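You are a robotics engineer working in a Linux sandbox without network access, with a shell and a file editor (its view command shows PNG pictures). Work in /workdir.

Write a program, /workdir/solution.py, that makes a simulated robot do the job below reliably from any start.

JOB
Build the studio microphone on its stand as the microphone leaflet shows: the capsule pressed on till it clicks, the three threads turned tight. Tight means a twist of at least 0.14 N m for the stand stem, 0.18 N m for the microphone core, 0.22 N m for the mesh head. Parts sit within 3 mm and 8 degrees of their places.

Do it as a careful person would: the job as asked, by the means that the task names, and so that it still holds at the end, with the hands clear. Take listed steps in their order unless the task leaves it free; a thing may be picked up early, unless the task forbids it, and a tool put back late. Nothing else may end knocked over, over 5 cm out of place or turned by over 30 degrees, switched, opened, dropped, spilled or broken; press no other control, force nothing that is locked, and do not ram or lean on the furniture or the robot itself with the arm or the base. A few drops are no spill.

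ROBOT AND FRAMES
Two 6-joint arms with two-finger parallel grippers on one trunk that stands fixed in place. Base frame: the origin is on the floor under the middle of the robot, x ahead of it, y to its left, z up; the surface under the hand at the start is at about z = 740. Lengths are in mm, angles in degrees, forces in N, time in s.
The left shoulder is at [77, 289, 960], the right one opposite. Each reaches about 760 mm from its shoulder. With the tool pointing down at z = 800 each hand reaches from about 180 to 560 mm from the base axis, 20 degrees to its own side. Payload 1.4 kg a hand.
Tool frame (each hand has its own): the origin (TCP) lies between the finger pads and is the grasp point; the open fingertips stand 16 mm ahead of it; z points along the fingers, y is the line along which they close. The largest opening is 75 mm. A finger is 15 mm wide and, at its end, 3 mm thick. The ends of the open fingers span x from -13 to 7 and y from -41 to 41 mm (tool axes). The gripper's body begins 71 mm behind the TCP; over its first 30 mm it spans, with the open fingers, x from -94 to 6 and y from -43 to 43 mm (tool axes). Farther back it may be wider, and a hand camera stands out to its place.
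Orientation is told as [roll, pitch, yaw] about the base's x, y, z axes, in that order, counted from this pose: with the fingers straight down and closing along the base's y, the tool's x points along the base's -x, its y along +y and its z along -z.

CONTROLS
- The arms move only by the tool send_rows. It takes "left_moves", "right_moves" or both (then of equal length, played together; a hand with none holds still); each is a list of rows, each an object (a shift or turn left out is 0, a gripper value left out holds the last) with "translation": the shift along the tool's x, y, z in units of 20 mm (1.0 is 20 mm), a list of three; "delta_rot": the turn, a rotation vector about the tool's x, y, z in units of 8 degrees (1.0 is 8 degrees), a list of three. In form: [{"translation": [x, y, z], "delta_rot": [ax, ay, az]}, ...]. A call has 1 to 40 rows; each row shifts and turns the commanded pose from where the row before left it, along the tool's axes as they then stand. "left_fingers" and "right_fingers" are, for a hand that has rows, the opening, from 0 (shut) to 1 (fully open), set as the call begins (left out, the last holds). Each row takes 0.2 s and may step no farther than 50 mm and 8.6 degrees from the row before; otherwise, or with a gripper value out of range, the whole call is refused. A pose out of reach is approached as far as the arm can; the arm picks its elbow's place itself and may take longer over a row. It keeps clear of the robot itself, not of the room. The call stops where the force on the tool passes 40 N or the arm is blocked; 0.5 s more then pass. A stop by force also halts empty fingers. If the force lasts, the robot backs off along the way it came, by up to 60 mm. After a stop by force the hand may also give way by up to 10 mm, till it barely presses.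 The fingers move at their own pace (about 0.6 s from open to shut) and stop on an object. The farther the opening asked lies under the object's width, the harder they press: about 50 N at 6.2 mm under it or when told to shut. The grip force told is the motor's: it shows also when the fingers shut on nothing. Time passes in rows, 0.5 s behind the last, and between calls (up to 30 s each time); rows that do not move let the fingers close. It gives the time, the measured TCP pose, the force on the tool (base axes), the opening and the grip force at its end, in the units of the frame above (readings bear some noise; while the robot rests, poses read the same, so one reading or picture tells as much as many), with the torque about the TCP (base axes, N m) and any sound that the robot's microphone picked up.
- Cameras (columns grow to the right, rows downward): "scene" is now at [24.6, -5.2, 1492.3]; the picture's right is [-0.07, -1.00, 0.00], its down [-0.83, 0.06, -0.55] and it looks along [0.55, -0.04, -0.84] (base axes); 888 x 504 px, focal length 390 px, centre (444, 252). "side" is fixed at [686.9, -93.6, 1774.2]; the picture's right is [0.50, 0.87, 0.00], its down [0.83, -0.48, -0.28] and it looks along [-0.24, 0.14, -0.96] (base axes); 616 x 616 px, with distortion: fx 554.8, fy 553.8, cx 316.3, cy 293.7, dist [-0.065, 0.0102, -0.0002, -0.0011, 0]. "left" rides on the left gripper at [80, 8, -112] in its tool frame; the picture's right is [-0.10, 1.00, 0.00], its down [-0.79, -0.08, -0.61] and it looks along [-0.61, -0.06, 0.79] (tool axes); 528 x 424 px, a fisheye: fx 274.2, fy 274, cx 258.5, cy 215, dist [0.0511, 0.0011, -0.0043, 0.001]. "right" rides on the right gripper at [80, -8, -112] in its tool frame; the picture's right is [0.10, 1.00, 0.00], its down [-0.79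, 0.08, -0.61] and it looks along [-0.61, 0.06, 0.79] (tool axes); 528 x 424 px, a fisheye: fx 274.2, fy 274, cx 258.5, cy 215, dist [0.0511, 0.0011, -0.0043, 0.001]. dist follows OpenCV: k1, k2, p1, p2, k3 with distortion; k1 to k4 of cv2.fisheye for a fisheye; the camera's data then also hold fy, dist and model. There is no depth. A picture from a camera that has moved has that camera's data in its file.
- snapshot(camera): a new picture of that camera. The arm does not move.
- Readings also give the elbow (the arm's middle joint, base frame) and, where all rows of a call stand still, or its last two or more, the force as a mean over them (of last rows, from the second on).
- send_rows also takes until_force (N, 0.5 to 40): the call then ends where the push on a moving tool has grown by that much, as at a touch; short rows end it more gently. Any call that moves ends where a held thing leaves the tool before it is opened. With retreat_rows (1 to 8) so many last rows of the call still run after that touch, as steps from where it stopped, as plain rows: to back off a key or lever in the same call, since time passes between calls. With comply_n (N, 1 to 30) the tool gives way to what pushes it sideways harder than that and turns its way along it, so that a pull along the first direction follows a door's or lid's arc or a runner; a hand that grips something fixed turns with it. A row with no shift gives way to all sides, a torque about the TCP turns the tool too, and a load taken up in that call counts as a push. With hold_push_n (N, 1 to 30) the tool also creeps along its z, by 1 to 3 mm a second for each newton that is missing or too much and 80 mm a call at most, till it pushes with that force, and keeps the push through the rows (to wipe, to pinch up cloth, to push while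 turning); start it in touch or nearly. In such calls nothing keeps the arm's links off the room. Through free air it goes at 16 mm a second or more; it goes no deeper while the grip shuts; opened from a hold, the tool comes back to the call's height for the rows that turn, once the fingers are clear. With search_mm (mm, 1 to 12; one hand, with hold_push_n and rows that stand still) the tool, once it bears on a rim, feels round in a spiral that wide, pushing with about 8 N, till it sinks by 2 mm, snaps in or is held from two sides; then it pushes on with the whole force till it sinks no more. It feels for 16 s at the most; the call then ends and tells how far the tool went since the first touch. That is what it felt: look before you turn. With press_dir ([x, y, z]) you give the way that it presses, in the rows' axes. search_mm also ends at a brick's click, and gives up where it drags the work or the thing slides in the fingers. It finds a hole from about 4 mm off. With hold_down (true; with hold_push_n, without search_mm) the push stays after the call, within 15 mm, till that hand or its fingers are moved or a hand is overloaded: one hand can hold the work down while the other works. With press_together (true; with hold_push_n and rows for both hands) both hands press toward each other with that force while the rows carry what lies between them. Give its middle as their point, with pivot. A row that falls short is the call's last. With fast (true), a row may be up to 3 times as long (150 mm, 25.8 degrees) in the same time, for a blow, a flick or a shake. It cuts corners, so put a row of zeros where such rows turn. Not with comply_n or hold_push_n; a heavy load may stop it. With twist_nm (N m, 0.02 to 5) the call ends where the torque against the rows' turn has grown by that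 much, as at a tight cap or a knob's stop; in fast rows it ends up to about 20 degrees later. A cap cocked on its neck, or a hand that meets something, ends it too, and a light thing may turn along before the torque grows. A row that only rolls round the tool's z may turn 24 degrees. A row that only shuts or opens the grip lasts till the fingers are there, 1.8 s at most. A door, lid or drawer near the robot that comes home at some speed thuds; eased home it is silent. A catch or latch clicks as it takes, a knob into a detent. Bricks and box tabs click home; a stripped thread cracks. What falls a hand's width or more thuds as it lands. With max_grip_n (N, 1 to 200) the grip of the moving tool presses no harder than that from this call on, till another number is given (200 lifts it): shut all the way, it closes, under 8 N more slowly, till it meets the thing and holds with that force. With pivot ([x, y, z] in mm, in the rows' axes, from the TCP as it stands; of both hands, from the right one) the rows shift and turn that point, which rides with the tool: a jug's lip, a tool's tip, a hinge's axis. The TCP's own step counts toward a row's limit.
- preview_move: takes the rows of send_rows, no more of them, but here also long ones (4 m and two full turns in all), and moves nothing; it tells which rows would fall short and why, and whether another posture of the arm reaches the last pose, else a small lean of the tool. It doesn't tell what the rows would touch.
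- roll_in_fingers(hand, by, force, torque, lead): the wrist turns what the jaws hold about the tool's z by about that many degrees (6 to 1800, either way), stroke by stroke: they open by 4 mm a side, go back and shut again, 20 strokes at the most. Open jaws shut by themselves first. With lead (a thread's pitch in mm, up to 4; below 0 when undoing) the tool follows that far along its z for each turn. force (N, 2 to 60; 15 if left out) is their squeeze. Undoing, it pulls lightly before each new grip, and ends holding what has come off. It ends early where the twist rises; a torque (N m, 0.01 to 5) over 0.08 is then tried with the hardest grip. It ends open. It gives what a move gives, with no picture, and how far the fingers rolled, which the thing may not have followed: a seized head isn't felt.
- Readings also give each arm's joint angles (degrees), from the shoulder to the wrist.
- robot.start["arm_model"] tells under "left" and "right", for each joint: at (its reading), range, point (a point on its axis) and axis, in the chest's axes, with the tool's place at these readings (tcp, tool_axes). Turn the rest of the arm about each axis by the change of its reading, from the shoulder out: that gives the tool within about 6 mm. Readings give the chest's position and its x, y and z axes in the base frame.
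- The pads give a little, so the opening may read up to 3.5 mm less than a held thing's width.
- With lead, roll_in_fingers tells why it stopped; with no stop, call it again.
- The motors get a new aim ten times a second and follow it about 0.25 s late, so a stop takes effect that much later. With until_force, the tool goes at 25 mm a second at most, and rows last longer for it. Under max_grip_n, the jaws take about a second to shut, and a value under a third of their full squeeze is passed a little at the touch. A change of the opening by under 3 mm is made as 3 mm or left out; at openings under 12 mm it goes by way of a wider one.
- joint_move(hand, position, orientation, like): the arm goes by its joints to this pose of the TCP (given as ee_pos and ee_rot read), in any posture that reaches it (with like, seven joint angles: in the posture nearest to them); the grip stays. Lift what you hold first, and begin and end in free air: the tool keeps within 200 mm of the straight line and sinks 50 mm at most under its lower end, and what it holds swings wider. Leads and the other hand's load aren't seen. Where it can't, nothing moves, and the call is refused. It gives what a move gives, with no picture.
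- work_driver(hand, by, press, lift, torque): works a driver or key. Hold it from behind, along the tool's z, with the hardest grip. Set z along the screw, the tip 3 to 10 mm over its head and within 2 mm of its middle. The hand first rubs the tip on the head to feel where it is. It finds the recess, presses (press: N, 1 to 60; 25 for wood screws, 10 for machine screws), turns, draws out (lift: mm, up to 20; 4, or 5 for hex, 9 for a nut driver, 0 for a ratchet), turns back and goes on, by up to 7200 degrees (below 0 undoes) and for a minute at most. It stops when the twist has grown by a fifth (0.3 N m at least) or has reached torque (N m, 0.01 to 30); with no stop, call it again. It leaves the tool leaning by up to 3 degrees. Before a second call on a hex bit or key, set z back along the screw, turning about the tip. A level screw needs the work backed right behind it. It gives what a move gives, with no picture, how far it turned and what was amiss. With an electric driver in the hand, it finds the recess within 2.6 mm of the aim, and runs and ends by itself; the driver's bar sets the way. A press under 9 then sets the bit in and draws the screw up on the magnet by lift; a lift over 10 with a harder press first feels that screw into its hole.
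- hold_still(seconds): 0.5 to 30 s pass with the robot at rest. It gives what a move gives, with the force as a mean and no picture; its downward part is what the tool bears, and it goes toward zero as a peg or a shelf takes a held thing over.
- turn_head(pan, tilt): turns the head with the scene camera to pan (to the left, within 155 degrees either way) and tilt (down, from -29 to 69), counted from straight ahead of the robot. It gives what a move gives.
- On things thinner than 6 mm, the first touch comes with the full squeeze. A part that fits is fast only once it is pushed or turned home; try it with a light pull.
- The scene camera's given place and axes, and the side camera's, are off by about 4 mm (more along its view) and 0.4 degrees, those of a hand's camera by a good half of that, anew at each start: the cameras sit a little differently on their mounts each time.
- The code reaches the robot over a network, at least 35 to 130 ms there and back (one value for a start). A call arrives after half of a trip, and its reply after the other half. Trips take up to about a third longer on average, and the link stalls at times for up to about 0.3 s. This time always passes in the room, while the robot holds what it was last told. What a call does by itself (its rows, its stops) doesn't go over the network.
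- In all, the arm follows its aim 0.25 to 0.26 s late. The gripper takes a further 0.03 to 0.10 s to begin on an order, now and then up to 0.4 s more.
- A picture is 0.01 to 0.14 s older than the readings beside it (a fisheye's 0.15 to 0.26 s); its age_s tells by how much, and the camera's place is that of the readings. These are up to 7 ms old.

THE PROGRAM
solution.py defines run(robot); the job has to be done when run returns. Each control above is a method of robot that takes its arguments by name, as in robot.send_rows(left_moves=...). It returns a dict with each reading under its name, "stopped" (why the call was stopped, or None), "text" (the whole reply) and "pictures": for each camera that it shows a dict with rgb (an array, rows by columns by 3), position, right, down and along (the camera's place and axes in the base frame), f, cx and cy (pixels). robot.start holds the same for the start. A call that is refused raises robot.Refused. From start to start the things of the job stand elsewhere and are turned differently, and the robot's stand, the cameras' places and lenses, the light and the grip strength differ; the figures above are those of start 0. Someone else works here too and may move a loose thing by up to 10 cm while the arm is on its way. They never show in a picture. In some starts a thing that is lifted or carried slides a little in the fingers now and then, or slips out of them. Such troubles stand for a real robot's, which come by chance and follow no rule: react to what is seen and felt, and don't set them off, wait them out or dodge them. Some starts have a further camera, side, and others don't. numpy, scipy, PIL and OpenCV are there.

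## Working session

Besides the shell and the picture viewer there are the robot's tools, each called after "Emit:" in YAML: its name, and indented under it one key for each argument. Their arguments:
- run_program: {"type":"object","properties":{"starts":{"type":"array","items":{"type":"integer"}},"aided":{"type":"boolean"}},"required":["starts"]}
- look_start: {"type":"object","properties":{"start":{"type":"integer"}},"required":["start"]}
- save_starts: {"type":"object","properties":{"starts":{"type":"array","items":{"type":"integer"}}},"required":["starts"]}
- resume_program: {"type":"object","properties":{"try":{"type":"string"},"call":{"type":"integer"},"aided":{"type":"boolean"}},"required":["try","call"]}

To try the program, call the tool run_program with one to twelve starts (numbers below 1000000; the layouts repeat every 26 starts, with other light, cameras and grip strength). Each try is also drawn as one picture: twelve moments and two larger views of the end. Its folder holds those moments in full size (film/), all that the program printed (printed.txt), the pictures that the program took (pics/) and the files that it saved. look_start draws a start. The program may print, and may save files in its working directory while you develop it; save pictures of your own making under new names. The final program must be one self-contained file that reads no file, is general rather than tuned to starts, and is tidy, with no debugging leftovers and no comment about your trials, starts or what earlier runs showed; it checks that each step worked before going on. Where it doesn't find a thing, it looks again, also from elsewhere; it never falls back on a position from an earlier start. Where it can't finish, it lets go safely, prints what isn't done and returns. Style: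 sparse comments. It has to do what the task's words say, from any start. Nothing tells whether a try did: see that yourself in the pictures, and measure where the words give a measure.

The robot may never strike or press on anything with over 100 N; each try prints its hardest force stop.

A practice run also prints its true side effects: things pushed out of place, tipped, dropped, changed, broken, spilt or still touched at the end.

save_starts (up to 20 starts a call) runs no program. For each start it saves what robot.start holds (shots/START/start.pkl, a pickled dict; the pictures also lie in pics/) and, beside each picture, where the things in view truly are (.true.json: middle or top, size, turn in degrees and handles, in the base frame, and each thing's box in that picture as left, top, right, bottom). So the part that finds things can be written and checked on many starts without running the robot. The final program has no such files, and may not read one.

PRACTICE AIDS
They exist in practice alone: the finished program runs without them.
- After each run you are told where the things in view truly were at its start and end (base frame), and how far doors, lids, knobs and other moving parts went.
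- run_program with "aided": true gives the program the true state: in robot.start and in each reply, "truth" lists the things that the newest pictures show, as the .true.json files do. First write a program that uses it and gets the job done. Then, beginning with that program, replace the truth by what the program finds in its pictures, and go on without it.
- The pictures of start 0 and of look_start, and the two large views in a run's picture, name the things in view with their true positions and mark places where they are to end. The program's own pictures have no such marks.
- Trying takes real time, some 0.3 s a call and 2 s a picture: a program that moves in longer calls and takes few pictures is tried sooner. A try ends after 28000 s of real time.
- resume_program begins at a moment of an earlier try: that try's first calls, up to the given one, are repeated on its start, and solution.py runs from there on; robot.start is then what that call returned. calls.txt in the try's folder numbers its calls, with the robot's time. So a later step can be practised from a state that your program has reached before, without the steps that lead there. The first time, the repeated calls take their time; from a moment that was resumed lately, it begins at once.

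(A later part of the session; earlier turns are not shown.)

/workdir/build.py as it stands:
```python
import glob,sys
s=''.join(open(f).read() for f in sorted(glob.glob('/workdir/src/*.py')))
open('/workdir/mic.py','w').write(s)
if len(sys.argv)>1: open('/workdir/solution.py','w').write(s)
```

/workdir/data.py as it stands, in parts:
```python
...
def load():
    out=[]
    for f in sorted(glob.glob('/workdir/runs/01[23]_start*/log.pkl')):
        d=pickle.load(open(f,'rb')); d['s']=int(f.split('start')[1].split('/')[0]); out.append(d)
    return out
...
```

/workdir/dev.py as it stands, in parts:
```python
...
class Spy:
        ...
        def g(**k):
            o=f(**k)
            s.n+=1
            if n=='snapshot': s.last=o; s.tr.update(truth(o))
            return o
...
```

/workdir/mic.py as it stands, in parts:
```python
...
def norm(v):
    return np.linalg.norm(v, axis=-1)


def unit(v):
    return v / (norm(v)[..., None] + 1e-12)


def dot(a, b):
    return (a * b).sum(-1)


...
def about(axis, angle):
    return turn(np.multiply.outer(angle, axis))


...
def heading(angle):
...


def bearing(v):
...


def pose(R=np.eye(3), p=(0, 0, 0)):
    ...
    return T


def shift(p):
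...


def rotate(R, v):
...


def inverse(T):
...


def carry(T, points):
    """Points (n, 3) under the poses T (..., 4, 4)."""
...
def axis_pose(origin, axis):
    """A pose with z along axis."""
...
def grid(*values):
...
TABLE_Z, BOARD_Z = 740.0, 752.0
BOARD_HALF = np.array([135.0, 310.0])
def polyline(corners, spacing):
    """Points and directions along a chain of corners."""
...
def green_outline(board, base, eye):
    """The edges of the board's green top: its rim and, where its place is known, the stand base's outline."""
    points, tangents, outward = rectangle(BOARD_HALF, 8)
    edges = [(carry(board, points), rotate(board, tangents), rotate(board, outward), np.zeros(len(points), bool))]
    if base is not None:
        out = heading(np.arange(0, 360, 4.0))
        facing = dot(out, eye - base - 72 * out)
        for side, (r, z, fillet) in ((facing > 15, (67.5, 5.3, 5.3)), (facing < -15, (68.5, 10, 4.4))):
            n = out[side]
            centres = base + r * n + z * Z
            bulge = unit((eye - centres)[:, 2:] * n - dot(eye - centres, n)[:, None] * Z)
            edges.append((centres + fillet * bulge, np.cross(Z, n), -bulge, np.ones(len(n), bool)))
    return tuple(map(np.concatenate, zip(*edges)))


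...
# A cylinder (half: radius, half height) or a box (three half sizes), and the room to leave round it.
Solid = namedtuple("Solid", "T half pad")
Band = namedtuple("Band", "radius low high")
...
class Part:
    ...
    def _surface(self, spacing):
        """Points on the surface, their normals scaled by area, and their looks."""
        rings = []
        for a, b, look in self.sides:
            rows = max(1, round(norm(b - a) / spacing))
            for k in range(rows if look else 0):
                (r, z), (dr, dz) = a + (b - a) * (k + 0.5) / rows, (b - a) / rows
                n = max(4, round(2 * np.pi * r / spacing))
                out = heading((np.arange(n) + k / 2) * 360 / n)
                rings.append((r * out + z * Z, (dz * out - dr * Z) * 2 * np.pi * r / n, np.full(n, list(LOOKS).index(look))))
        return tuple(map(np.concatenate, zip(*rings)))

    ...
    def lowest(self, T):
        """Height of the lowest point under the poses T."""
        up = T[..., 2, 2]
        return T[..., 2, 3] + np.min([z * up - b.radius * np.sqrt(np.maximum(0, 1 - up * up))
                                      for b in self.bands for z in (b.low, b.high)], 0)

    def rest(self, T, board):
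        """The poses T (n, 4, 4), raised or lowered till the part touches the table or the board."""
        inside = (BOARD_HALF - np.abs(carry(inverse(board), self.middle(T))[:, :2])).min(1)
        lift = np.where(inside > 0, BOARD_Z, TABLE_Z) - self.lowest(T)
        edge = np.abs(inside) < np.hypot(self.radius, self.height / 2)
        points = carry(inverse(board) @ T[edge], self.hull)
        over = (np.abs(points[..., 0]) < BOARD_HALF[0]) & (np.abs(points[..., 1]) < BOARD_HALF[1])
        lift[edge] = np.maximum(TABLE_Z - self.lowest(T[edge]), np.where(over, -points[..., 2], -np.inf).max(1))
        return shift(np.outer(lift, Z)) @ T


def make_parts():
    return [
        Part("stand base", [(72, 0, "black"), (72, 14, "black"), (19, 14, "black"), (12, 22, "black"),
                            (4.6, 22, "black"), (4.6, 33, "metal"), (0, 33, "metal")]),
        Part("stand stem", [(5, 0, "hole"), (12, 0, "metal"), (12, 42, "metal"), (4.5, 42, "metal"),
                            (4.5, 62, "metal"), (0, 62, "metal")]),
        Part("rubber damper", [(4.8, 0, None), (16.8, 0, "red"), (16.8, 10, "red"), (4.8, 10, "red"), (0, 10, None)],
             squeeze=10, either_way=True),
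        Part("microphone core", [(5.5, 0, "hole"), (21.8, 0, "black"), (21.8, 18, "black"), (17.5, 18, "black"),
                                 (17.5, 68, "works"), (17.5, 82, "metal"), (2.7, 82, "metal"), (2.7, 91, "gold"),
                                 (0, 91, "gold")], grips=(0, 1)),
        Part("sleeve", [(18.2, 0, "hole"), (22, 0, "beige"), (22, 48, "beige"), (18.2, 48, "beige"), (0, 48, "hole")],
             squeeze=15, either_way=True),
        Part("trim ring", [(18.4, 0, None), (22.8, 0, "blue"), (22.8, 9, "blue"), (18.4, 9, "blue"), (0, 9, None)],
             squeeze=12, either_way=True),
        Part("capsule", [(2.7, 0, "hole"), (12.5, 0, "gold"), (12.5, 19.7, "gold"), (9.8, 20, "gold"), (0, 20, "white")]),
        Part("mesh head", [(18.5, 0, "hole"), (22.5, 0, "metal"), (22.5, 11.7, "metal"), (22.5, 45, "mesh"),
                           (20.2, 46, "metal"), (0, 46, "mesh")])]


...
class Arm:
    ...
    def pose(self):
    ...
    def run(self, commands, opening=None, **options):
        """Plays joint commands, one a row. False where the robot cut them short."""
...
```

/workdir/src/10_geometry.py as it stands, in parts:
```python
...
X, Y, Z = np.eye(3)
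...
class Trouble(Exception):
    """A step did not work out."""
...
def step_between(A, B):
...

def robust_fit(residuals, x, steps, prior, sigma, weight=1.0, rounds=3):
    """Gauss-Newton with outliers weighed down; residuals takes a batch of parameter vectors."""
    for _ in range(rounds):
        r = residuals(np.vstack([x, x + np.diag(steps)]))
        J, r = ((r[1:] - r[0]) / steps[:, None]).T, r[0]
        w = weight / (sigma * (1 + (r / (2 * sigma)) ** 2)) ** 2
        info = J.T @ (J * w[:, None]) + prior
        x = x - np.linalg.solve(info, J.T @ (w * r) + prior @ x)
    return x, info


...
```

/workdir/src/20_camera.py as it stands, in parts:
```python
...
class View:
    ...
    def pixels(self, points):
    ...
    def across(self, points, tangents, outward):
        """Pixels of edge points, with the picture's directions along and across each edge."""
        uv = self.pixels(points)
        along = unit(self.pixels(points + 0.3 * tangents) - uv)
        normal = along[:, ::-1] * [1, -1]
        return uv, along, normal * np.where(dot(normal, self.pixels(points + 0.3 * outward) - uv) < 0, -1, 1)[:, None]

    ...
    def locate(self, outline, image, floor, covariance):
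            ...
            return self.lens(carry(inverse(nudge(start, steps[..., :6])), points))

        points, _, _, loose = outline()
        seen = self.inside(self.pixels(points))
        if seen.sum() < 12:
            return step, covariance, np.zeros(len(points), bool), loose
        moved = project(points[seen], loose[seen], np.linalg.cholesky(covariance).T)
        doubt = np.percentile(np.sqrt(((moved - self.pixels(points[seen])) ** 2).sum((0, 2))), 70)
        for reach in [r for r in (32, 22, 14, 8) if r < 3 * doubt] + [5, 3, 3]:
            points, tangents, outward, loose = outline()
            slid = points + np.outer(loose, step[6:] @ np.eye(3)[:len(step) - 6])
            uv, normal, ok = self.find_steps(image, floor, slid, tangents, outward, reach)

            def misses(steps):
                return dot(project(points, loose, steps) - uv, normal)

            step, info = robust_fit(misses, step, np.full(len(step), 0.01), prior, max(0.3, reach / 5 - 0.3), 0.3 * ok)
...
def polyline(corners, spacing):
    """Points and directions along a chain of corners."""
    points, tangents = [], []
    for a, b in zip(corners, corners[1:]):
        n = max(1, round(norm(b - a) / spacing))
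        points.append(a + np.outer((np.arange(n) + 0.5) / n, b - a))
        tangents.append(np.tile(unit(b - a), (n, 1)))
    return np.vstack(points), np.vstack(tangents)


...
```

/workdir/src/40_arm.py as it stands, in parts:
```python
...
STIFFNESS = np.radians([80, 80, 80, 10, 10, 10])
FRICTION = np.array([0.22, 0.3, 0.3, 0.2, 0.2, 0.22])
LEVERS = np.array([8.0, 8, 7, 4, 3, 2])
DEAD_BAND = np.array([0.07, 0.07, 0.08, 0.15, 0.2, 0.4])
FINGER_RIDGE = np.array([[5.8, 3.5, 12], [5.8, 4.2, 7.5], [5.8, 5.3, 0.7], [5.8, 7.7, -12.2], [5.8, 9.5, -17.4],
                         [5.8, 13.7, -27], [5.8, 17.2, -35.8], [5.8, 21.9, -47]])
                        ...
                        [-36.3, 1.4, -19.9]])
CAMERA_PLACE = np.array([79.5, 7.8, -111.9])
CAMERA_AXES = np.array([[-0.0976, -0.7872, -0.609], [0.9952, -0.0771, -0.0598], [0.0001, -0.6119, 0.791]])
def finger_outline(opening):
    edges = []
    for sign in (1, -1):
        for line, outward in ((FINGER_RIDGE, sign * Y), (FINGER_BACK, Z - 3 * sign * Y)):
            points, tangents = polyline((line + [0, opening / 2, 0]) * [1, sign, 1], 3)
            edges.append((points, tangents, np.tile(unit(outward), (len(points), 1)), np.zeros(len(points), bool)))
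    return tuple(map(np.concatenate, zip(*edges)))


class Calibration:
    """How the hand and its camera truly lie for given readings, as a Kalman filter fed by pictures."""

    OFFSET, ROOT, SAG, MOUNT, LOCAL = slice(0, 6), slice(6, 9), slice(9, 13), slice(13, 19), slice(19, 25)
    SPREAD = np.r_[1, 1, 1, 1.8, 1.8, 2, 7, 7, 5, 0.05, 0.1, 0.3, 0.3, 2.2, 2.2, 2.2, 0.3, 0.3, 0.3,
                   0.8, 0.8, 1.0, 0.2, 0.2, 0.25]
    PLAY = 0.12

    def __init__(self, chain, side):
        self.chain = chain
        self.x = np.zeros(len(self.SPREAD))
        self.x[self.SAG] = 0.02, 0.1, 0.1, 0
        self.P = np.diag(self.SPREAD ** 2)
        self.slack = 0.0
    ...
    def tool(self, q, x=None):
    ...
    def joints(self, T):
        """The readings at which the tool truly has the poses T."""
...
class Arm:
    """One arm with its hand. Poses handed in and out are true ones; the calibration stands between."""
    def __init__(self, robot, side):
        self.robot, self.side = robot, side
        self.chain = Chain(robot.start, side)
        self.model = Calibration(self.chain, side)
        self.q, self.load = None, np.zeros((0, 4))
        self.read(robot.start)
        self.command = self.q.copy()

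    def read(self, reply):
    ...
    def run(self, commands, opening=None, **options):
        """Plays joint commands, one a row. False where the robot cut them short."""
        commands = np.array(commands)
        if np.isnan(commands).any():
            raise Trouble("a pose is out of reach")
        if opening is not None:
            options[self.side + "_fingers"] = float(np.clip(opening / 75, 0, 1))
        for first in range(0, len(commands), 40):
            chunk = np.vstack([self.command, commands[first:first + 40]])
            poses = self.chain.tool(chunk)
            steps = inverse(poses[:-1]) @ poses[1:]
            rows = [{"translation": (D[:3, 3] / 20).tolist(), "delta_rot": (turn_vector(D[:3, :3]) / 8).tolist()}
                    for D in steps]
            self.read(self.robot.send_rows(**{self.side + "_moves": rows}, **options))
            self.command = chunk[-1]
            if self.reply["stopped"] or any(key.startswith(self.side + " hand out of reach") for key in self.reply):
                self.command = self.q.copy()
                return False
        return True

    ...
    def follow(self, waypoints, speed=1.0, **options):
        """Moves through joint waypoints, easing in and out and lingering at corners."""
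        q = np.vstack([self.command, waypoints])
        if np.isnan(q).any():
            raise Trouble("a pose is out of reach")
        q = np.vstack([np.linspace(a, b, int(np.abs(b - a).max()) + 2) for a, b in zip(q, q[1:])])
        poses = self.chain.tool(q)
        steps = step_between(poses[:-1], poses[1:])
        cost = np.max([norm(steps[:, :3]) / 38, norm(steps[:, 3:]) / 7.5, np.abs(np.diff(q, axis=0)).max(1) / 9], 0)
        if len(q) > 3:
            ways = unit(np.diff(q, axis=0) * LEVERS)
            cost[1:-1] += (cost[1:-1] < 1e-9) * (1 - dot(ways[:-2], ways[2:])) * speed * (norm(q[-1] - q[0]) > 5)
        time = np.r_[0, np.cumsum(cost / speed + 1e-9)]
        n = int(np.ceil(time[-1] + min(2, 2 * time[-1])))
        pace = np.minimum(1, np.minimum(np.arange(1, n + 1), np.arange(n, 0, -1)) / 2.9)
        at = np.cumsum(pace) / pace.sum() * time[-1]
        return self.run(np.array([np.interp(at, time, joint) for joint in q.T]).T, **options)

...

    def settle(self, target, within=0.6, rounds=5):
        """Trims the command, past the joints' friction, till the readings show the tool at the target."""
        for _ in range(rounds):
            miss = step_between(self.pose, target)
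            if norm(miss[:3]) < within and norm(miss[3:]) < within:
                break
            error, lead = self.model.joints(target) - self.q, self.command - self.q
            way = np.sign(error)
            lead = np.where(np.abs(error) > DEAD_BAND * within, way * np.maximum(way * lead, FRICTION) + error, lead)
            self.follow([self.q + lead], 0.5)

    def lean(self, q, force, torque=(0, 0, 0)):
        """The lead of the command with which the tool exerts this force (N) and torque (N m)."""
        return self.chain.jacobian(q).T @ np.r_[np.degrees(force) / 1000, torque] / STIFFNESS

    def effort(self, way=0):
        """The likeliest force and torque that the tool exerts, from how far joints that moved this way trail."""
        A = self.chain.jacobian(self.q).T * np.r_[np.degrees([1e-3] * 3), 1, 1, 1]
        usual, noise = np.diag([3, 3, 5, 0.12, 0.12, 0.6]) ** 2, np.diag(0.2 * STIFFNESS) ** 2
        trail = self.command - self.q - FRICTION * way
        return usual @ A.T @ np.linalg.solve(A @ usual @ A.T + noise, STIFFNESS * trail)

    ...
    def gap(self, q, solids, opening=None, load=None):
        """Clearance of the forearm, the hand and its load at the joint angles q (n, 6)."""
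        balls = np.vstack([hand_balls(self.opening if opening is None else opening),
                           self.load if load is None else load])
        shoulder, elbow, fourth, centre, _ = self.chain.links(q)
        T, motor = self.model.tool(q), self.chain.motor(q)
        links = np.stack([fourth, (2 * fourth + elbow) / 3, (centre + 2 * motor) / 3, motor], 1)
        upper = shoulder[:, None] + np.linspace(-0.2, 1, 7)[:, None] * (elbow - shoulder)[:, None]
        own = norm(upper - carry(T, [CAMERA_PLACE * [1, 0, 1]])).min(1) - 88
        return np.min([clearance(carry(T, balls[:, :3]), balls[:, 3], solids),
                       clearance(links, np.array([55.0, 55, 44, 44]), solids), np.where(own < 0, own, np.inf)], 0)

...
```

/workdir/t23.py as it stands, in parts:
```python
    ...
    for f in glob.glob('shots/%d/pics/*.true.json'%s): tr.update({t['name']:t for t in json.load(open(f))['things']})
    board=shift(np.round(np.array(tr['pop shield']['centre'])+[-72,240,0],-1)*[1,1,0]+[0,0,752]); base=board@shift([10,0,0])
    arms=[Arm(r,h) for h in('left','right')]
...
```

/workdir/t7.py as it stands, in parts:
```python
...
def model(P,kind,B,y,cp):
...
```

View /workdir/pics/a.png

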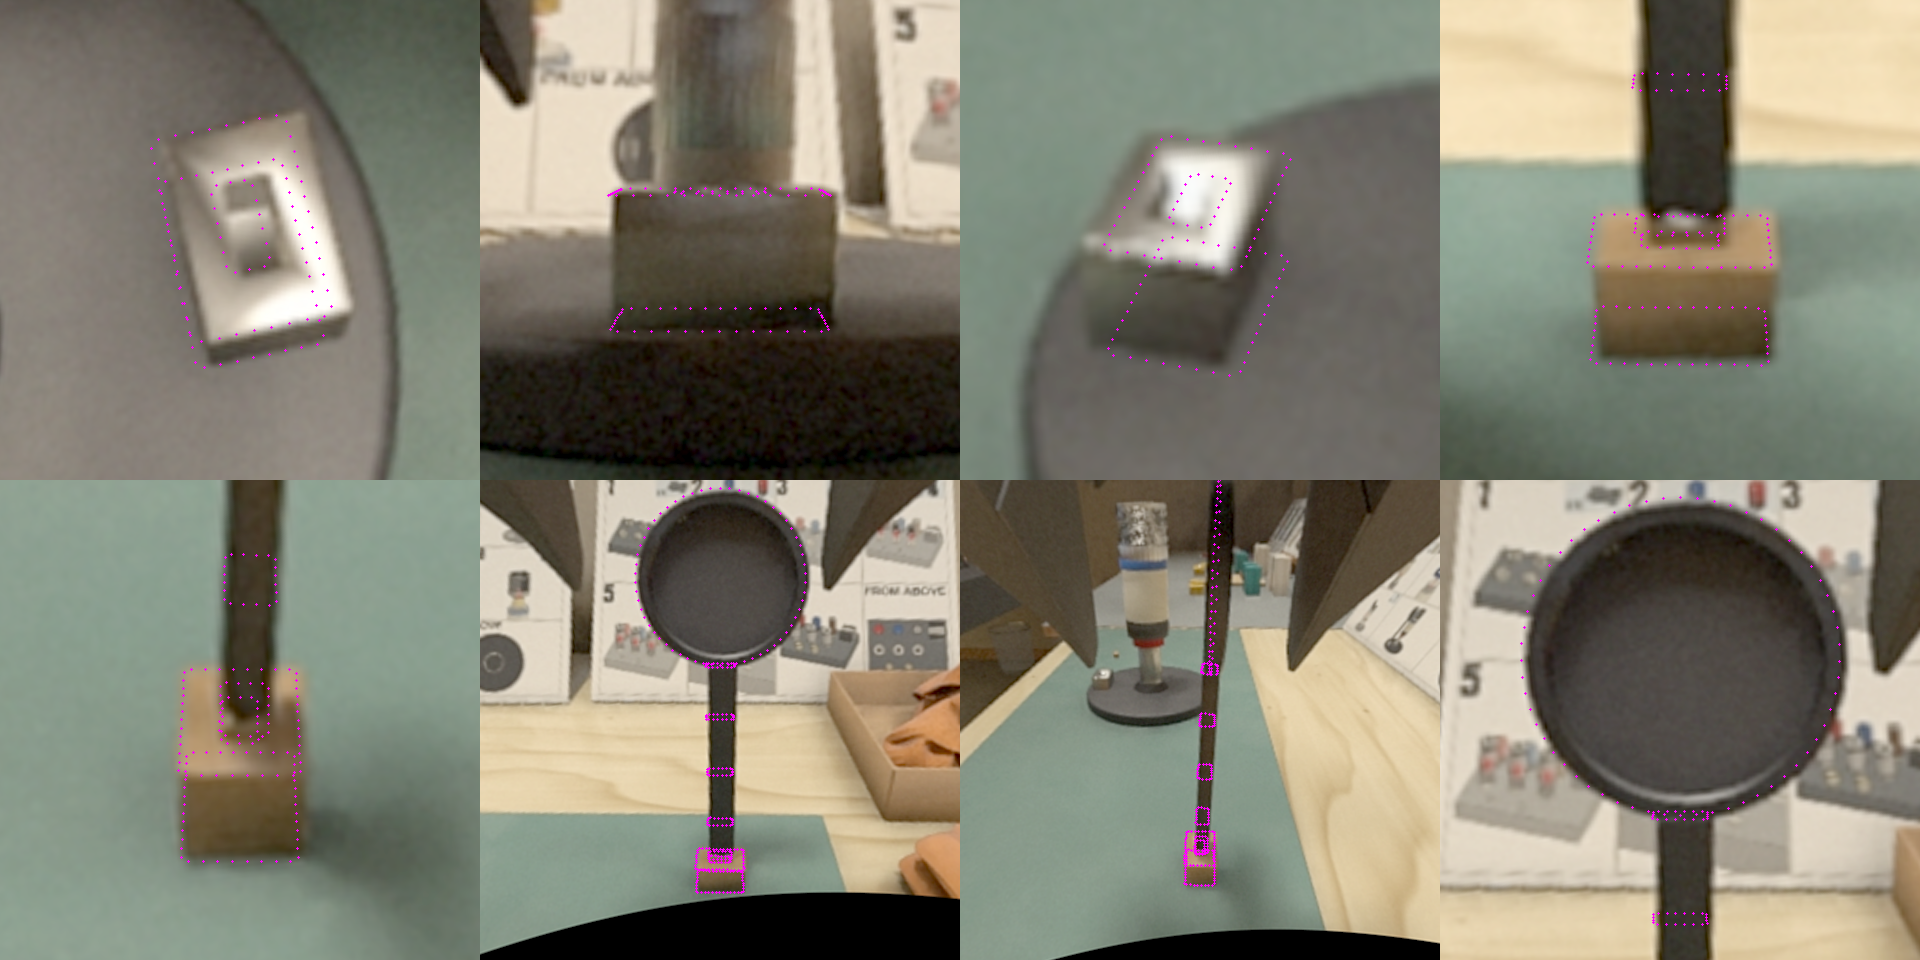

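```bash
cd /workdir; mkdir -p old; cp -r src old/src_a; cp mic.py old/mic_a.py; cat > src/30_parts.py <<'E'


# ---------------------------------------------------------------- parts

# A cylinder (half: radius, half height) or a box (three half sizes), and the room to leave round it.
Solid = namedtuple("Solid", "T half pad")
# A stretch of wall to grip, with the turn about the part's axis that sets it square to the pads.
Band = namedtuple("Band", "radius low high spin", defaults=[0])

# Means and spreads of red over green, blue over green, brightness (logs, against the board) and graininess.
LOOKS = {
    "hole": [(0.32, -0.12, -1.0, 0.05), (0.08, 0.13, 0.65, 0.07)],
    "black": [(0.27, 0.02, -0.95, 0.04), (0.09, 0.12, 0.45, 0.06)],
    "metal": [(0.28, -0.06, -0.2, 0.08), (0.10, 0.09, 0.42, 0.07)],
    "mesh": [(0.28, -0.03, -0.25, 0.17), (0.07, 0.08, 0.45, 0.08)],
    "works": [(0.28, -0.10, -0.6, 0.12), (0.17, 0.25, 0.6, 0.09)],
    "red": [(1.4, -0.06, -0.65, 0.04), (0.35, 0.10, 0.42, 0.08)],
    "blue": [(-0.1, 0.48, -0.6, 0.06), (0.18, 0.15, 0.42, 0.08)],
    "beige": [(0.3, -0.10, 0.05, 0.03), (0.05, 0.06, 0.42, 0.035)],
    "gold": [(0.26, -0.9, -0.8, 0.08), (0.15, 0.38, 0.55, 0.09)],
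    "white": [(0.27, 0.0, 0.55, 0.06), (0.05, 0.06, 0.3, 0.08)]}


def joined(pieces):
    return tuple(map(np.concatenate, zip(*pieces)))


def box(T, low, high, pad=0):
    low, high = np.array(low, float), np.array(high, float)
    return Solid(T @ shift((low + high) / 2), (high - low) / 2, pad)


def corners(solid):
    if len(solid.half) == 3:
        return carry(solid.T, np.c_[tuple(grid(*[np.linspace(-h, h, 2 + int(h / 12)) for h in solid.half]))])
    rim = solid.half[0] * heading(np.arange(0, 360, 24.0))
    heights = np.linspace(-1, 1, 2 + int(solid.half[1] / 12)) * solid.half[1]
    return carry(solid.T, np.vstack([rim + z * Z for z in heights]))


class Round:
    """A turned shape. Its profile runs from the middle of the underside to that of the top, as (r, z, look)."""

    def __init__(self, *profile, T=pose()):
        points = np.array([(0, 0)] + [corner[:2] for corner in profile], float)
        self.T, self.sides = T, [(a, b, corner[2]) for a, b, corner in zip(points, points[1:], profile)]
        walls = [(a[0], a[1], b[1]) for a, b, _ in self.sides if a[0] == b[0]]
        runs = [list(run) for _, run in itertools.groupby(walls, lambda wall: wall[0])]
        self.bands = [Band(run[0][0], run[0][1], run[-1][2]) for run in runs]
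        self.solids = [Solid(T @ shift([0, 0, (low + high) / 2]), (r, (high - low) / 2), 0) for r, low, high, _ in self.bands]

    def surface(self, spacing):
        """Points on the surface, their normals scaled by area, and their looks."""
        rings = []
        for a, b, look in self.sides:
            rows = max(1, round(norm(b - a) / spacing))
            for k in range(rows if look else 0):
                (r, z), (dr, dz) = a + (b - a) * (k + 0.5) / rows, (b - a) / rows
                n = max(4, round(2 * np.pi * r / spacing))
                out = heading((np.arange(n) + k / 2) * 360 / n)
                rings.append((carry(self.T, r * out + z * Z), rotate(self.T, dz * out - dr * Z) * 2 * np.pi * r / n,
                              np.full(n, list(LOOKS).index(look))))
        return joined(rings)

    def outline(self, eye, spacing):
        """Points on the edges that face the eye, and the piece of edge that each stands for."""
        eye, edges = carry(inverse(self.T), [eye])[0], []
        for (a, b, _), (_, c, _) in zip(self.sides, self.sides[1:]):
            n = max(8, round(2 * np.pi * b[0] / spacing))
            out = heading(np.arange(n) * 360 / n)
            points = b[0] * out + b[1] * Z
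            seen = np.any([dot(dz * out - dr * Z, eye - points) > 0 for dr, dz in (b - a, c - b)], 0)
            edges.append((points[seen], np.cross(Z, out[seen]) * 2 * np.pi * b[0] / n))
        for r, low, high, _ in self.bands:
            for sign in (1, -1) if norm(eye[:2]) > r else ():
                out = r * heading(bearing(eye) + sign * np.degrees(np.arccos(r / norm(eye[:2]))))
                edges.append(polyline([out + low * Z, out + high * Z], spacing))
        points, pieces = joined(edges)
        return carry(self.T, points), rotate(self.T, pieces)


class Block:
    """A box, with the same methods as a turned shape."""

    def __init__(self, low, high, look):
        self.ends, self.look = np.array([low, high], float), list(LOOKS).index(look)
        self.solids = [box(pose(), low, high)]

    def surface(self, spacing):
        size, faces = self.ends[1] - self.ends[0], []
        for axis, end in itertools.product(range(3), (0, 1)):
            shares = [[end] if k == axis else (np.arange(n) + 0.5) / n for k, n in enumerate(np.ceil(size / spacing))]
            points = self.ends[0] + np.c_[tuple(grid(*shares))] * size
            normal = (2 * end - 1) * np.eye(3)[axis] * size.prod() / size[axis] / len(points)
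            faces.append((points, np.tile(normal, (len(points), 1)), np.full(len(points), self.look)))
        return joined(faces)

    def outline(self, eye, spacing):
        facing, edges = np.array([eye < self.ends[0], eye > self.ends[1]]), []
        for axis, i, j in itertools.product(range(3), (0, 1), (0, 1)):
            if facing[i, axis - 1] or facing[j, axis - 2]:
                ends = self.ends.copy()
                ends[:, axis - 1], ends[:, axis - 2] = self.ends[i, axis - 1], self.ends[j, axis - 2]
                edges.append(polyline(ends, spacing))
        return joined(edges)


class Part:
    """A part of the job; pose is where it is believed to lie, None while that is unknown or it is held.

    seat is its place on the stand's base. It has to be lined up at entry and passes what stands there at over;
    it comes to rest at play, from where it is screwed or pressed down. All three are heights over the seat.
    """

    def __init__(self, name, shapes, seat=(0, 0, 0), entry=0, over=0, play=0, squeeze=30, bands=None, either_way=False,
                 spins=np.arange(0, 360, 10.0)):
        self.name, self.shapes, self.seat = name, shapes, shift(seat)
        self.entry, self.over, self.play = entry, max(entry, over), play
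        self.squeeze, self.either_way, self.spins = squeeze, either_way, spins
        self.bands = bands or [band for band in shapes[0].bands if band.radius > 10]
        self.points = np.vstack([corners(solid) for solid in self.solids(pose())])
        self.radius, self.height = norm(self.points[:, :2]).max(), self.points[:, 2].max()
        self.hull = joined([shape.surface(3.5) for shape in shapes])[0]
        self.skin = joined([shape.surface(np.sqrt(self.radius * min(self.height, 50)) / 5) for shape in shapes])
        self.pose, self.fitted = None, False

    def outline(self, eye, spacing):
        return joined([shape.outline(eye, spacing) for shape in self.shapes])

    def solids(self, T=None, pad=0):
        T = self.pose if T is None else T
        return [Solid(T @ solid.T, solid.half, pad) for shape in self.shapes for solid in shape.solids]

    def middle(self, T=None):
        T = self.pose if T is None else T
        return T[..., :3, 3] + T[..., :3, 2] * self.height / 2

    def around(self, middle, axis):
        return axis_pose(middle - unit(axis) * self.height / 2, axis)

    def lowest(self, T):
        """Height of the lowest point under the poses T."""
        lows = []
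        for place, half, _ in self.solids(T):
            up = np.abs(place[..., 2, :3])
            up = up if len(half) == 3 else np.stack([norm(up[..., :2]), up[..., 2]], -1)
            lows.append(place[..., 2, 3] - up @ half)
        return np.min(lows, 0)

    def rest(self, T, board):
        """The poses T (n, 4, 4), raised or lowered till the part touches the table or the board."""
        inside = (BOARD_HALF - np.abs(carry(inverse(board), self.middle(T))[:, :2])).min(1)
        lift = np.where(inside > 0, BOARD_Z, TABLE_Z) - self.lowest(T)
        edge = np.abs(inside) < np.hypot(self.radius, self.height / 2)
        points = carry(inverse(board) @ T[edge], self.hull)
        over = (np.abs(points[..., 0]) < BOARD_HALF[0]) & (np.abs(points[..., 1]) < BOARD_HALF[1])
        lift[edge] = np.maximum(TABLE_Z - self.lowest(T[edge]), np.where(over, -points[..., 2], -np.inf).max(1))
        return shift(np.outer(lift, Z)) @ T


def make_parts():
    """The stand's base, then the other parts in the leaflet's order."""
    return [
        Part("stand base", [Round((72, 0, "black"), (72, 14, "black"), (19, 14, "black"), (12, 22, "black"),
                                  (4.6, 22, "black"), (4.6, 33, "metal"), (0, 33, "metal")),
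                            Block([-63, -13, 14], [-45, 13, 30], "metal")]),
        Part("stand stem", [Round((5, 0, "hole"), (12, 0, "metal"), (12, 42, "metal"), (4.5, 42, "metal"),
                                  (4.5, 62, "metal"), (0, 62, "metal"))], (0, 0, 22), entry=11, play=5),
        Part("rubber damper", [Round((4.8, 0, None), (16.8, 0, "red"), (16.8, 10, "red"), (4.8, 10, "red"), (0, 10, None))],
             (0, 0, 64), entry=20, squeeze=12, either_way=True),
        Part("microphone core", [Round((5.5, 0, "hole"), (21.8, 0, "black"), (21.8, 18, "black"), (17.5, 18, "black"),
                                       (17.5, 68, "works"), (17.5, 82, "metal"), (2.7, 82, "metal"), (2.7, 91, "gold"),
                                       (0, 91, "gold"))], (0, 0, 74.5), entry=9.5, play=4),
        Part("sleeve", [Round((18.2, 0, "hole"), (22, 0, "beige"), (22, 48, "beige"), (18.2, 48, "beige"), (0, 48, "hole"))],
             (0, 0, 92.5), entry=64, over=73, squeeze=20, either_way=True),
        Part("trim ring", [Round((18.4, 0, None), (22.8, 0, "blue"), (22.8, 9, "blue"), (18.4, 9, "blue"), (0, 9, None))],
             (0, 0, 140.5), entry=16, over=25, squeeze=20, either_way=True),
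        Part("capsule", [Round((2.7, 0, "hole"), (12.5, 0, "gold"), (12.5, 19.7, "gold"), (9.8, 20, "gold"), (0, 20, "white"))],
             (0, 0, 157), entry=8.5, play=1.5),
        Part("mesh head", [Round((18.5, 0, "hole"), (22.5, 0, "metal"), (22.5, 11.7, "metal"), (22.5, 45, "mesh"),
                                 (20.2, 46, "metal"), (0, 46, "mesh"))], (0, 0, 149), entry=7.5, over=28, play=5, squeeze=25),
        Part("pop shield", [Block([-2, -5, 0], [2, 5, 18], "metal"), Block([-3.5, -6, 18], [3.5, 6, 127], "black"),
                            Round((36.3, 0, "black"), (36.3, 8, "black"), (0, 8, "black"), T=pose(about(Y, 90), [-4, 0, 162.7]))],
             (-54, 0, 14), entry=16, bands=[Band(6, 45, 120), Band(3.5, 45, 120, 90)], spins=np.array([0.0, 180]))]
E
cat > src/35_room.py <<'E'


# ---------------------------------------------------------------- keeping clear

# Through a finger: z, the pad's back edge in x (its front edge is at PAD_FRONT), the thickness.
FINGER = np.array([[14.7, -8, 3.2], [7, -13.5, 4.2], [-1.5, -22, 5.5], [-14, -31, 8.3], [-26, -40, 13.3],
                   [-43, -65, 20], [-60, -90, 26]])
PAD_FRONT = 7.0
HOLDER = np.array([70.0, -240, 0])


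def hand_balls(opening):
    """The hand as balls (x, y, z, radius) in the tool's frame."""
    balls = []
    for z, back, thickness in FINGER:
        r = thickness / 2
        count = 2 + int((PAD_FRONT - back - thickness) / max(8, 1.4 * r))
        balls += [(x, sign * (opening / 2 + r), z, r)
                  for x in np.linspace(back + r, PAD_FRONT - r, count) for sign in (1, -1)]
    balls += [(x, y, -87, 17) for x in (-80, -56, -32, -8) for y in (-30, 0, 30)]
    balls += [(-44, 0, -125, 42), (-44, 0, -166, 45), (15, 0, -125, 12), (40, 0, -124, 12), (62, 0, -122, 14),
              (85, 0, -119, 26)]
    return np.array(balls, float)


def hand_pieces(opening):
    """Corner points of the two fingers and the body, in the tool's frame."""
    finger = np.array([(x, opening / 2 + y, z) for z, back, thickness in FINGER
                       for x in (back, PAD_FRONT) for y in (0, thickness)])
    body = np.c_[tuple(grid(np.linspace(-94, 8, 4), np.linspace(-50, 50, 5), np.array([-56.0, -100, -160])))]
    return finger, finger * [1, -1, 1], body


def gaps(points, solid):
    """Signed distances of points from a solid."""
    q = np.abs((points - solid.T[:3, 3]) @ solid.T[:3, :3])
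    if len(solid.half) == 2:
        q = np.stack([np.hypot(q[..., 0], q[..., 1]), q[..., 2]], -1)
    q = q - solid.half
    return norm(np.maximum(q, 0)) + np.minimum(q.max(-1), 0) - solid.pad


def clearance(centres, radii, solids, enough=40.0):
    """The least gap of each set of balls (n, m, 3) to the solids, up to enough."""
    least = np.full(len(centres), enough)
    middle = (centres.max(1) + centres.min(1)) / 2
    size = (norm(centres - middle[:, None]) + radii).max(1)
    for solid in solids:
        near = gaps(middle, solid) - size < least
        if near.any():
            least[near] = np.minimum(least[near], (gaps(centres[near], solid) - radii).min(1))
    return least


def rod(a, b, radius, pad=0):
    return Solid(axis_pose((a + b) / 2, b - a), (radius, norm(b - a) / 2), pad)


def floors(board):
    return [box(board, [-900, -1500, -300], [900, 1500, TABLE_Z - BOARD_Z]), box(board, [*-BOARD_HALF, -50], [*BOARD_HALF, 0])]


def fixtures(board):
    """The board's peg, the shield's holder and the robot's own stand."""
    return [box(board, [-65, 135, -5], [-55, 145, 8], 2), box(board, HOLDER - [9, 13, 5], HOLDER + [9, 13, 16], 2),
            box(pose(), [-400, -470, 0], [185, 470, 895], 10)]


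def keep_out(board):
    """The space that other people's things take up round the work place."""
    return [box(board, [340, -1500, -50], [900, 1500, 280], 5), box(board, [-125, -1500, -50], [125, -335, 32], 3),
            box(board, [125, -1500, -50], [900, -335, 65], 3), box(board, [-900, 640, -50], [900, 1500, 150], 5)]
E
grep -n "polyline" src/*.py
```

```text
src/20_camera.py:85:            cv2.polylines(mask, [hull], True, 255, 2 * grow + 1)
src/20_camera.py:149:def polyline(corners, spacing):
src/20_camera.py:161:    points, tangents = polyline(signs * np.r_[half, 0], spacing)
src/30_parts.py:77:                edges.append(polyline([out + low * Z, out + high * Z], spacing))
src/30_parts.py:104:                edges.append(polyline(ends, spacing))
src/40_arm.py:21:            points, tangents = polyline((line + [0, opening / 2, 0]) * [1, sign, 1], 3)
```

```bash
cd /workdir; cat > t27.py <<'E'
import pickle,glob,numpy as np
np.set_printoptions(precision=2,suppress=True,linewidth=200)
logs=[pickle.load(open(f,'rb')) for f in sorted(glob.glob('runs/0*/moves.pkl'))]
for f in (0,.05,.1,.15,.2,.25,.3,.4):
    R=[]
    for L in logs:
        S={'left':np.zeros(6),'right':np.zeros(6)}; prev={'left':99,'right':99}
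        for side,c0,C,q0,q1,n,t in L:
            s=S[side]; s0=s.copy(); c=c0
            for x in C: s=np.clip(s+x-c,-f,f); c=x
            S[side]=s; d=C[-1]-c0; size=np.abs(d).max()
            if not t and 0<size<3 and prev[side]<8 and np.abs(C[-1]-q1).max()<2.2 and np.abs(c0-q0).max()<2.2: R.append((q1-q0)-(d-(s-s0)))
            prev[side]=size
    R=np.array(R); print(f,len(R),np.sqrt((R**2).mean(0)),np.median(np.abs(R),0))
E
python3 t27.py
```

```text
0 124 [0.14 0.46 0.42 0.4  0.21 0.13] [0.09 0.28 0.28 0.25 0.1  0.07]
0.05 124 [0.12 0.42 0.39 0.38 0.19 0.12] [0.08 0.27 0.24 0.24 0.09 0.07]
0.1 124 [0.11 0.38 0.38 0.37 0.18 0.12] [0.08 0.23 0.23 0.24 0.09 0.07]
0.15 124 [0.12 0.34 0.38 0.37 0.18 0.12] [0.08 0.21 0.22 0.23 0.09 0.07]
0.2 124 [0.14 0.31 0.39 0.37 0.19 0.13] [0.09 0.17 0.21 0.23 0.09 0.07]
0.25 124 [0.15 0.29 0.41 0.38 0.2  0.13] [0.09 0.17 0.21 0.23 0.09 0.07]
0.3 124 [0.15 0.27 0.43 0.38 0.2  0.13] [0.09 0.16 0.21 0.24 0.09 0.07]
0.4 124 [0.17 0.25 0.47 0.4  0.21 0.13] [0.12 0.12 0.24 0.25 0.09 0.07]
```

```bash
cd /workdir; python3 - <<'E'
def sub(f,*pairs):
    s=open(f).read()
    for a,b in zip(pairs[::2],pairs[1::2]):
        assert a in s,(f,a); s=s.replace(a,b)
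    open(f,'w').write(s)
sub('src/20_camera.py','''    """Points and directions along a chain of corners."""
    points, tangents = [], []
    for a, b in zip(corners, corners[1:]):
        n = max(1, round(norm(b - a) / spacing))
        points.append(a + np.outer((np.arange(n) + 0.5) / n, b - a))
        tangents.append(np.tile(unit(b - a), (n, 1)))
    return np.vstack(points), np.vstack(tangents)
''','''    """Points along a chain of corners, and the piece of line that each stands for."""
    pieces = []
    for a, b in zip(corners, corners[1:]):
        n = max(1, round(norm(b - a) / spacing))
        pieces.append((a + np.outer((np.arange(n) + 0.5) / n, b - a), np.tile((b - a) / n, (n, 1))))
    return joined(pieces)
''','''    return tuple(map(np.concatenate, zip(*edges)))''','''    return joined(edges)''',
'''self.pixels(points + 0.3 * tangents)''','''self.pixels(points + 0.1 * tangents)''',
'''self.pixels(points + 0.3 * outward)''','''self.pixels(points + 0.1 * outward)''',
'''[r for r in (32, 22, 14, 8) if r < 3 * doubt] + [5, 3, 3]''','''[r for r in (32, 22, 14) if r < 3 * doubt] + [8, 5, 3, 3]''')
sub('src/30_parts.py','''def joined(pieces):
    return tuple(map(np.concatenate, zip(*pieces)))


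''','')
sub('src/10_geometry.py','''def robust_fit(''','''def joined(pieces):
    return tuple(map(np.concatenate, zip(*pieces)))


def robust_fit(''')
f='src/40_arm.py'
sub(f,'    return tuple(map(np.concatenate, zip(*edges)))','    return joined(edges)',
'FRICTION = np.array([0.22, 0.3, 0.3, 0.2, 0.2, 0.22])','FRICTION = np.array([0.13, 0.28, 0.16, 0.16, 0.15, 0.17])',
'0.8, 0.8, 1.0, 0.2, 0.2, 0.25]','1.0, 1.0, 1.3, 0.25, 0.25, 0.3]',
'''        self.q, self.load = None, np.zeros((0, 4))
''','''        self.q, self.drag, self.load = None, np.zeros(6), NO_LOAD
''','''CAMERA_PLACE =''','''NO_LOAD = np.zeros((0, 3))
CAMERA_PLACE =''',
'''            self.command = chunk[-1]
''','''            self.command = chunk[-1]
            for change in np.diff(chunk, axis=0):
                self.drag = np.clip(self.drag + change, -FRICTION, FRICTION)
''',
'''        return self.run(np.array([np.interp(at, time, joint) for joint in q.T]).T, **options)''',
'''        rows = np.array([np.interp(at, time, joint) for joint in q.T]).T
        return self.run(np.vstack([rows, rows[-1], rows[-1]]), **options)''',
'''    def effort(self, way=0):
        """The likeliest force and torque that the tool exerts, from how far joints that moved this way trail."""''',
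'''    def effort(self):
        """The likeliest force and torque that the tool exerts, from how far the joints trail their command."""''',
'FRICTION * way\n','self.drag\n',
'''        balls = np.vstack([hand_balls(self.opening if opening is None else opening),
                           self.load if load is None else load])
''','''        balls = np.vstack([hand_balls(self.opening if opening is None else opening),
                           np.pad(self.load if load is None else load, [(0, 0), (0, 1)])])
''')
s=open(f).read(); a=s.index('    def settle'); b=s.index('    def lean')
s=s[:a]+'''    def advance(self, change, speed=0.5):
        """Moves the joints by these angles from where they are, past their friction."""
        return self.follow([self.command + change + np.sign(change) * FRICTION - (change != 0) * self.drag], speed)

    def settle(self, target, within=0.6, rounds=5, tip=pose()):
        """Trims the command till the readings show the tip at its target; the wrist takes the finest steps."""
        for _ in range(rounds):
            miss = step_between(self.pose @ tip, target @ tip)
            if norm(miss[:2]) < within and abs(miss[2]) < 0.5 + within and norm(miss[3:]) < 1:
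                break
            change = self.model.joints(target) - self.q
            J = step_between(self.pose @ tip, self.model.tool(self.q + 0.01 * np.eye(6)[3:]) @ tip).T / 0.01
            weights = np.array([1, 1, 0.3, 0.3, 0.3, 0.3])
            fine = np.linalg.lstsq(J * weights[:, None], miss * weights, rcond=None)[0]
            left = miss - J @ fine
            if norm(left[:2]) < within / 2 and abs(left[2]) < 0.4 + within and norm(left[3:]) < 0.9:
                change = np.r_[0, 0, 0, fine]
            self.advance(np.where(np.abs(change) * LEVERS > within / 4, change, 0))

'''+s[b:]
s=s.replace('DEAD_BAND = np.array([0.07, 0.07, 0.08, 0.15, 0.2, 0.4])\n','')
open(f,'w').write(s)
E
cat > src/50_grasp.py <<'E'


# ---------------------------------------------------------------- choosing grips

# H is the part's pose in the tool's frame, lean its tilt there, cost what the grip's weakness costs.
Grip = namedtuple("Grip", "H lean width cost")
Move = namedtuple("Move", "arm grip spin target")
MARGIN = 6.5
REGRIP_COST = 1.5


def grips_of(part):
    """Grips across the part's walls; the part leans in the plane of the pads."""
    grips = []
    for band, lean in itertools.product(part.bands, np.arange(-130, 131, 10.0)):
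        R = about(Y, 180 + lean)
        inward, up = -R[:, 0], R[:, 2]
        wall = np.arange(band.low + 0.5, band.high)
        corner = np.array([PAD_FRONT if lean >= 0 else -8, 0, 16])
        hand, fingers = hand_balls(2 * band.radius + 2 * MARGIN), hand_balls(2 * band.radius + 2.5)
        found = []
        for low, offset in itertools.product(np.arange(band.low - 14, band.high, 2.0), np.arange(-12, 13, 2.0)):
            H = pose(R @ about(Z, band.spin), corner + offset * inward - low * up)
            line = H[:3, 3] + wall[:, None] * up + np.outer([-2, 0, 2], inward)[:, None]
            touch = ((line[..., 0] > -9) & (line[..., 0] < 6.5) & (line[..., 2] > -12) & (line[..., 2] < 15.5)).sum(1).min()
            lever = abs(low + 8 - part.height / 2) * min(part.radius, 22) / 2000
            found.append((low, offset, H, 3 * max(0, 1 - touch / 18) ** 2 + lever if touch >= 4 else np.inf))
        for _, group in itertools.groupby(found, lambda grip: (grip[0] + 4) // max(2, min(part.height // 7, 12))):
            _, _, H, cost = min(group, key=lambda grip: grip[3] + 0.02 * abs(grip[1]))
            if (np.isfinite(cost) and clearance(hand[None, :, :3], hand[:, 3], part.solids(H))[0] > 2
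                    and clearance(fingers[None, :, :3], fingers[:, 3], part.solids(H))[0] > 1):
                grips.append(Grip(H, lean, 2 * band.radius, cost))
    return grips


def squared(H, grip):
    """The pose H in the tool's frame, once the pads have closed on the part as in grip."""
    lean = np.degrees(np.arctan2(-H[0, 2], -H[2, 2]))
    return grip._replace(H=pose(about(Y, lean - grip.lean) @ grip.H[:3, :3], H[:3, 3] * [1, 0, 1]), lean=lean)


def tool_for(T, spin, H):
    return T @ pose(about(Z, spin)) @ inverse(H)


def tool_like(part, T, H, old):
    """The tool pose that has the part at T in the grip H and closes most nearly as old does."""
    spin = bearing(old[:3, 1] @ T[:3, :3]) - bearing(Y @ H[:3, :3])
    return tool_for(T, spin if len(part.spins) > 2 else 180 * round(spin / 180), H)


def lifted(T, height):
    """Tool poses raised within the plane of the pads."""
    closing = T[..., :3, 1]
    return shift(np.asarray(height)[..., None] * unit(Z - closing[..., 2:] * closing)) @ T


def posture_cost(arm, T, solids, floors, opening, rise):
    """How awkward it is to have the tool at the poses T (n, 4, 4) and to rise from there."""
    cost = np.full(len(T), np.inf)
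    balls = hand_balls(opening)
    at = np.flatnonzero((T[:, 2, :3] @ balls[:, :3].T - balls[:, 3]).min(1) + T[:, 2, 3] > TABLE_Z)
    at = at[arm.chain.room(arm.chain.joints(T[at])) > -5]
    q = arm.model.joints(T[at])
    room = np.minimum(arm.chain.room(q), arm.chain.room(arm.model.joints(lifted(T[at], rise))))
    at, q, room = at[room > 2], q[room > 2], room[room > 2]
    low = clearance(carry(T[at], balls[:, :3]), balls[:, 3], floors)
    at, q, room, low = (values[low > 0.6] for values in (at, q, room, low))
    gap = arm.gap(q, solids, opening, NO_LOAD)
    cost[at] = np.where(gap > 0.5, 2 * np.maximum(0, 1 - room / 15) ** 2 + 2 * np.maximum(0, 1 - gap / 12) ** 2
                        + 0.7 * np.maximum(0, 1 - low / 4) + 2 * T[at, 2, 1] ** 2
                        + (q[:, 4] / 110) ** 2 + (q[:, 5] / 200) ** 2, np.inf)
    return cost


def reach_costs(arm, part, poses, grips, solids, board, rise=30):
    """The cost for each pose of the part, each grip and each spin about the part's axis."""
    costs = np.empty((len(poses), len(grips), len(part.spins)))
    widths = np.array([grip.width for grip in grips])
    for width in np.unique(widths):
        H = np.array([grip.H for grip in grips if grip.width == width])
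        T = poses[:, None, None] @ tool_for(pose(), part.spins, H[:, None])
        costs[:, widths == width] = posture_cost(arm, T.reshape(-1, 4, 4), solids, floors(board), width + 2 * MARGIN,
                                                 rise).reshape(T.shape[:3])
    return costs


def strokes(costs, limit=3.5):
    """For each spin, through how many degrees the hand can turn clockwise from there."""
    free, left = costs < limit, np.zeros(costs.shape)
    for _ in range(costs.shape[-1]):
        left = np.where(free & np.roll(free, 1, -1), np.roll(left, 1, -1) + 360 / costs.shape[-1], 0)
    return left


def resting_places(part, board, solids, arms):
    """Poses, upright and lying, at free spots of the board within easy reach."""
    size = np.hypot(part.radius, part.height / 2)
    x, y = grid(*[np.arange(size + 8 - half, half - size - 7, 10.0) for half in BOARD_HALF])
    spots = carry(board, np.c_[x, y, 0 * x + 12])
    free = clearance(spots[:, None], np.zeros(1), solids, size + 45) - size
    cost = np.min([np.abs(norm(spots[:, :2] - arm.chain.root[:2]) - 330) for arm in arms], 0) / 4 - free
    cost[free < 12] = np.inf
    poses = []
    while np.isfinite(cost.min()) and len(poses) < 8:
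        spot = spots[cost.argmin()]
        cost[norm(spots - spot) < 75] = np.inf
        axes = np.vstack([Z, heading(np.arange(0, 360, 45.0))]) if part.height > 15 else Z[None]
        poses.append(part.rest(part.around(spot, axes), board))
    return np.vstack(poses) if poses else np.zeros((0, 4, 4))


def plan_move(part, grips, arms, finish, board, solids, shunned=()):
    """The next move of the part: straight to its place (target None), or to a resting place for a better grip.

    finish gives, for each arm and grip, the cost of putting the part in its place.
    """
    weak = np.array([grip.cost for grip in grips])
    start = np.array([reach_costs(arm, part, part.pose[None], grips, solids, board)[0] for arm in arms])
    spins = part.spins[start.argmin(-1)]
    tried = [[sum(move.arm is arm and abs(move.grip.lean - grip.lean) < 15 for move in shunned) for grip in grips]
             for arm in arms]
    start = start.min(-1) + weak + tried
    total, targets = (start + finish)[None], [None]
    if total.min() > 2 * REGRIP_COST:
        places = resting_places(part, board, solids, arms)
        there = np.stack([reach_costs(arm, part, places, grips, solids, board).min(-1) for arm in arms], 1)
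        left = (there + weak + finish).min((1, 2)) + REGRIP_COST
        for _ in range(2):
            onward = np.minimum(finish, (there + left[:, None, None]).min(0, initial=np.inf))
            left = (there + weak + onward).min((1, 2)) + REGRIP_COST
        total, targets = np.vstack([total, start + there + left[:, None, None]]), targets + list(places)
    if not np.isfinite(total.min()):
        raise Trouble("no grip on the %s leads to its place" % part.name)
    target, arm, grip = np.unravel_index(total.argmin(), total.shape)
    return Move(arms[arm], grips[grip], spins[arm, grip], targets[target]), total.min()
E
python3 build.py; cat > t28.py <<'E'
from dev import *
import json,glob,time
class R: pass
PP=make_parts(); t=time.time()
G={p.name:grips_of(p) for p in PP[1:]}; print({k:len(v) for k,v in G.items()},time.time()-t)
p=PP[-1]; gs=G[p.name]; seen=set()
for s in range(26):
    r=R(); r.start=pickle.load(open('shots/%d/start.pkl'%s,'rb')); tr={}
    for f in glob.glob('shots/%d/pics/*.true.json'%s): tr.update({t['name']:t for t in json.load(open(f))['things']})
    board=shift(np.round(np.array(tr['pop shield']['centre'])+[-72,240,0],-1)*[1,1,0]+[0,0,752]); base=board@shift([10,0,0])
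    if tuple(base[:2,3]) in seen: continue
    seen.add(tuple(base[:2,3]))
    arms=[Arm(r,h) for h in('left','right')]
    sol=fixtures(board)+keep_out(board)+PP[0].solids(base)+[x for o in PP[1:-1] for x in o.solids(base@o.seat)]
    txt='%2d %s'%(s,base[:2,3])
    for a in arms:
        A=reach_costs(a,p,(board@shift(HOLDER))[None],gs,sol,board,40)[0].min(-1); B=reach_costs(a,p,(base@p.seat)[None],gs,sol,board,30)[0].min(-1)
        c=A+B+[g.cost for g in gs]
        for k in np.argsort(c)[:2]: txt+=' | %s lean %.0f w %.0f z %.0f c %.1f+%.1f'%(a.side[0],gs[k].lean,gs[k].width,inverse(gs[k].H)[2,3],A[k],B[k]) if np.isfinite(c[k]) else ''
    print(txt)
E
python3 t28.py
```

```text
Traceback (most recent call last):
  File "/workdir/t28.py", line 1, in <module>
    from dev import *
  File "/workdir/dev.py", line 3, in <module>
    from mic import *
  File "/workdir/mic.py", line 996, in <module>
    class Arm:
  File "/workdir/mic.py", line 1075, in Arm
    def settle(self, target, within=0.6, rounds=5, tip=pose()):
                                                       ~~~~^^
TypeError: 'property' object is not callable
```

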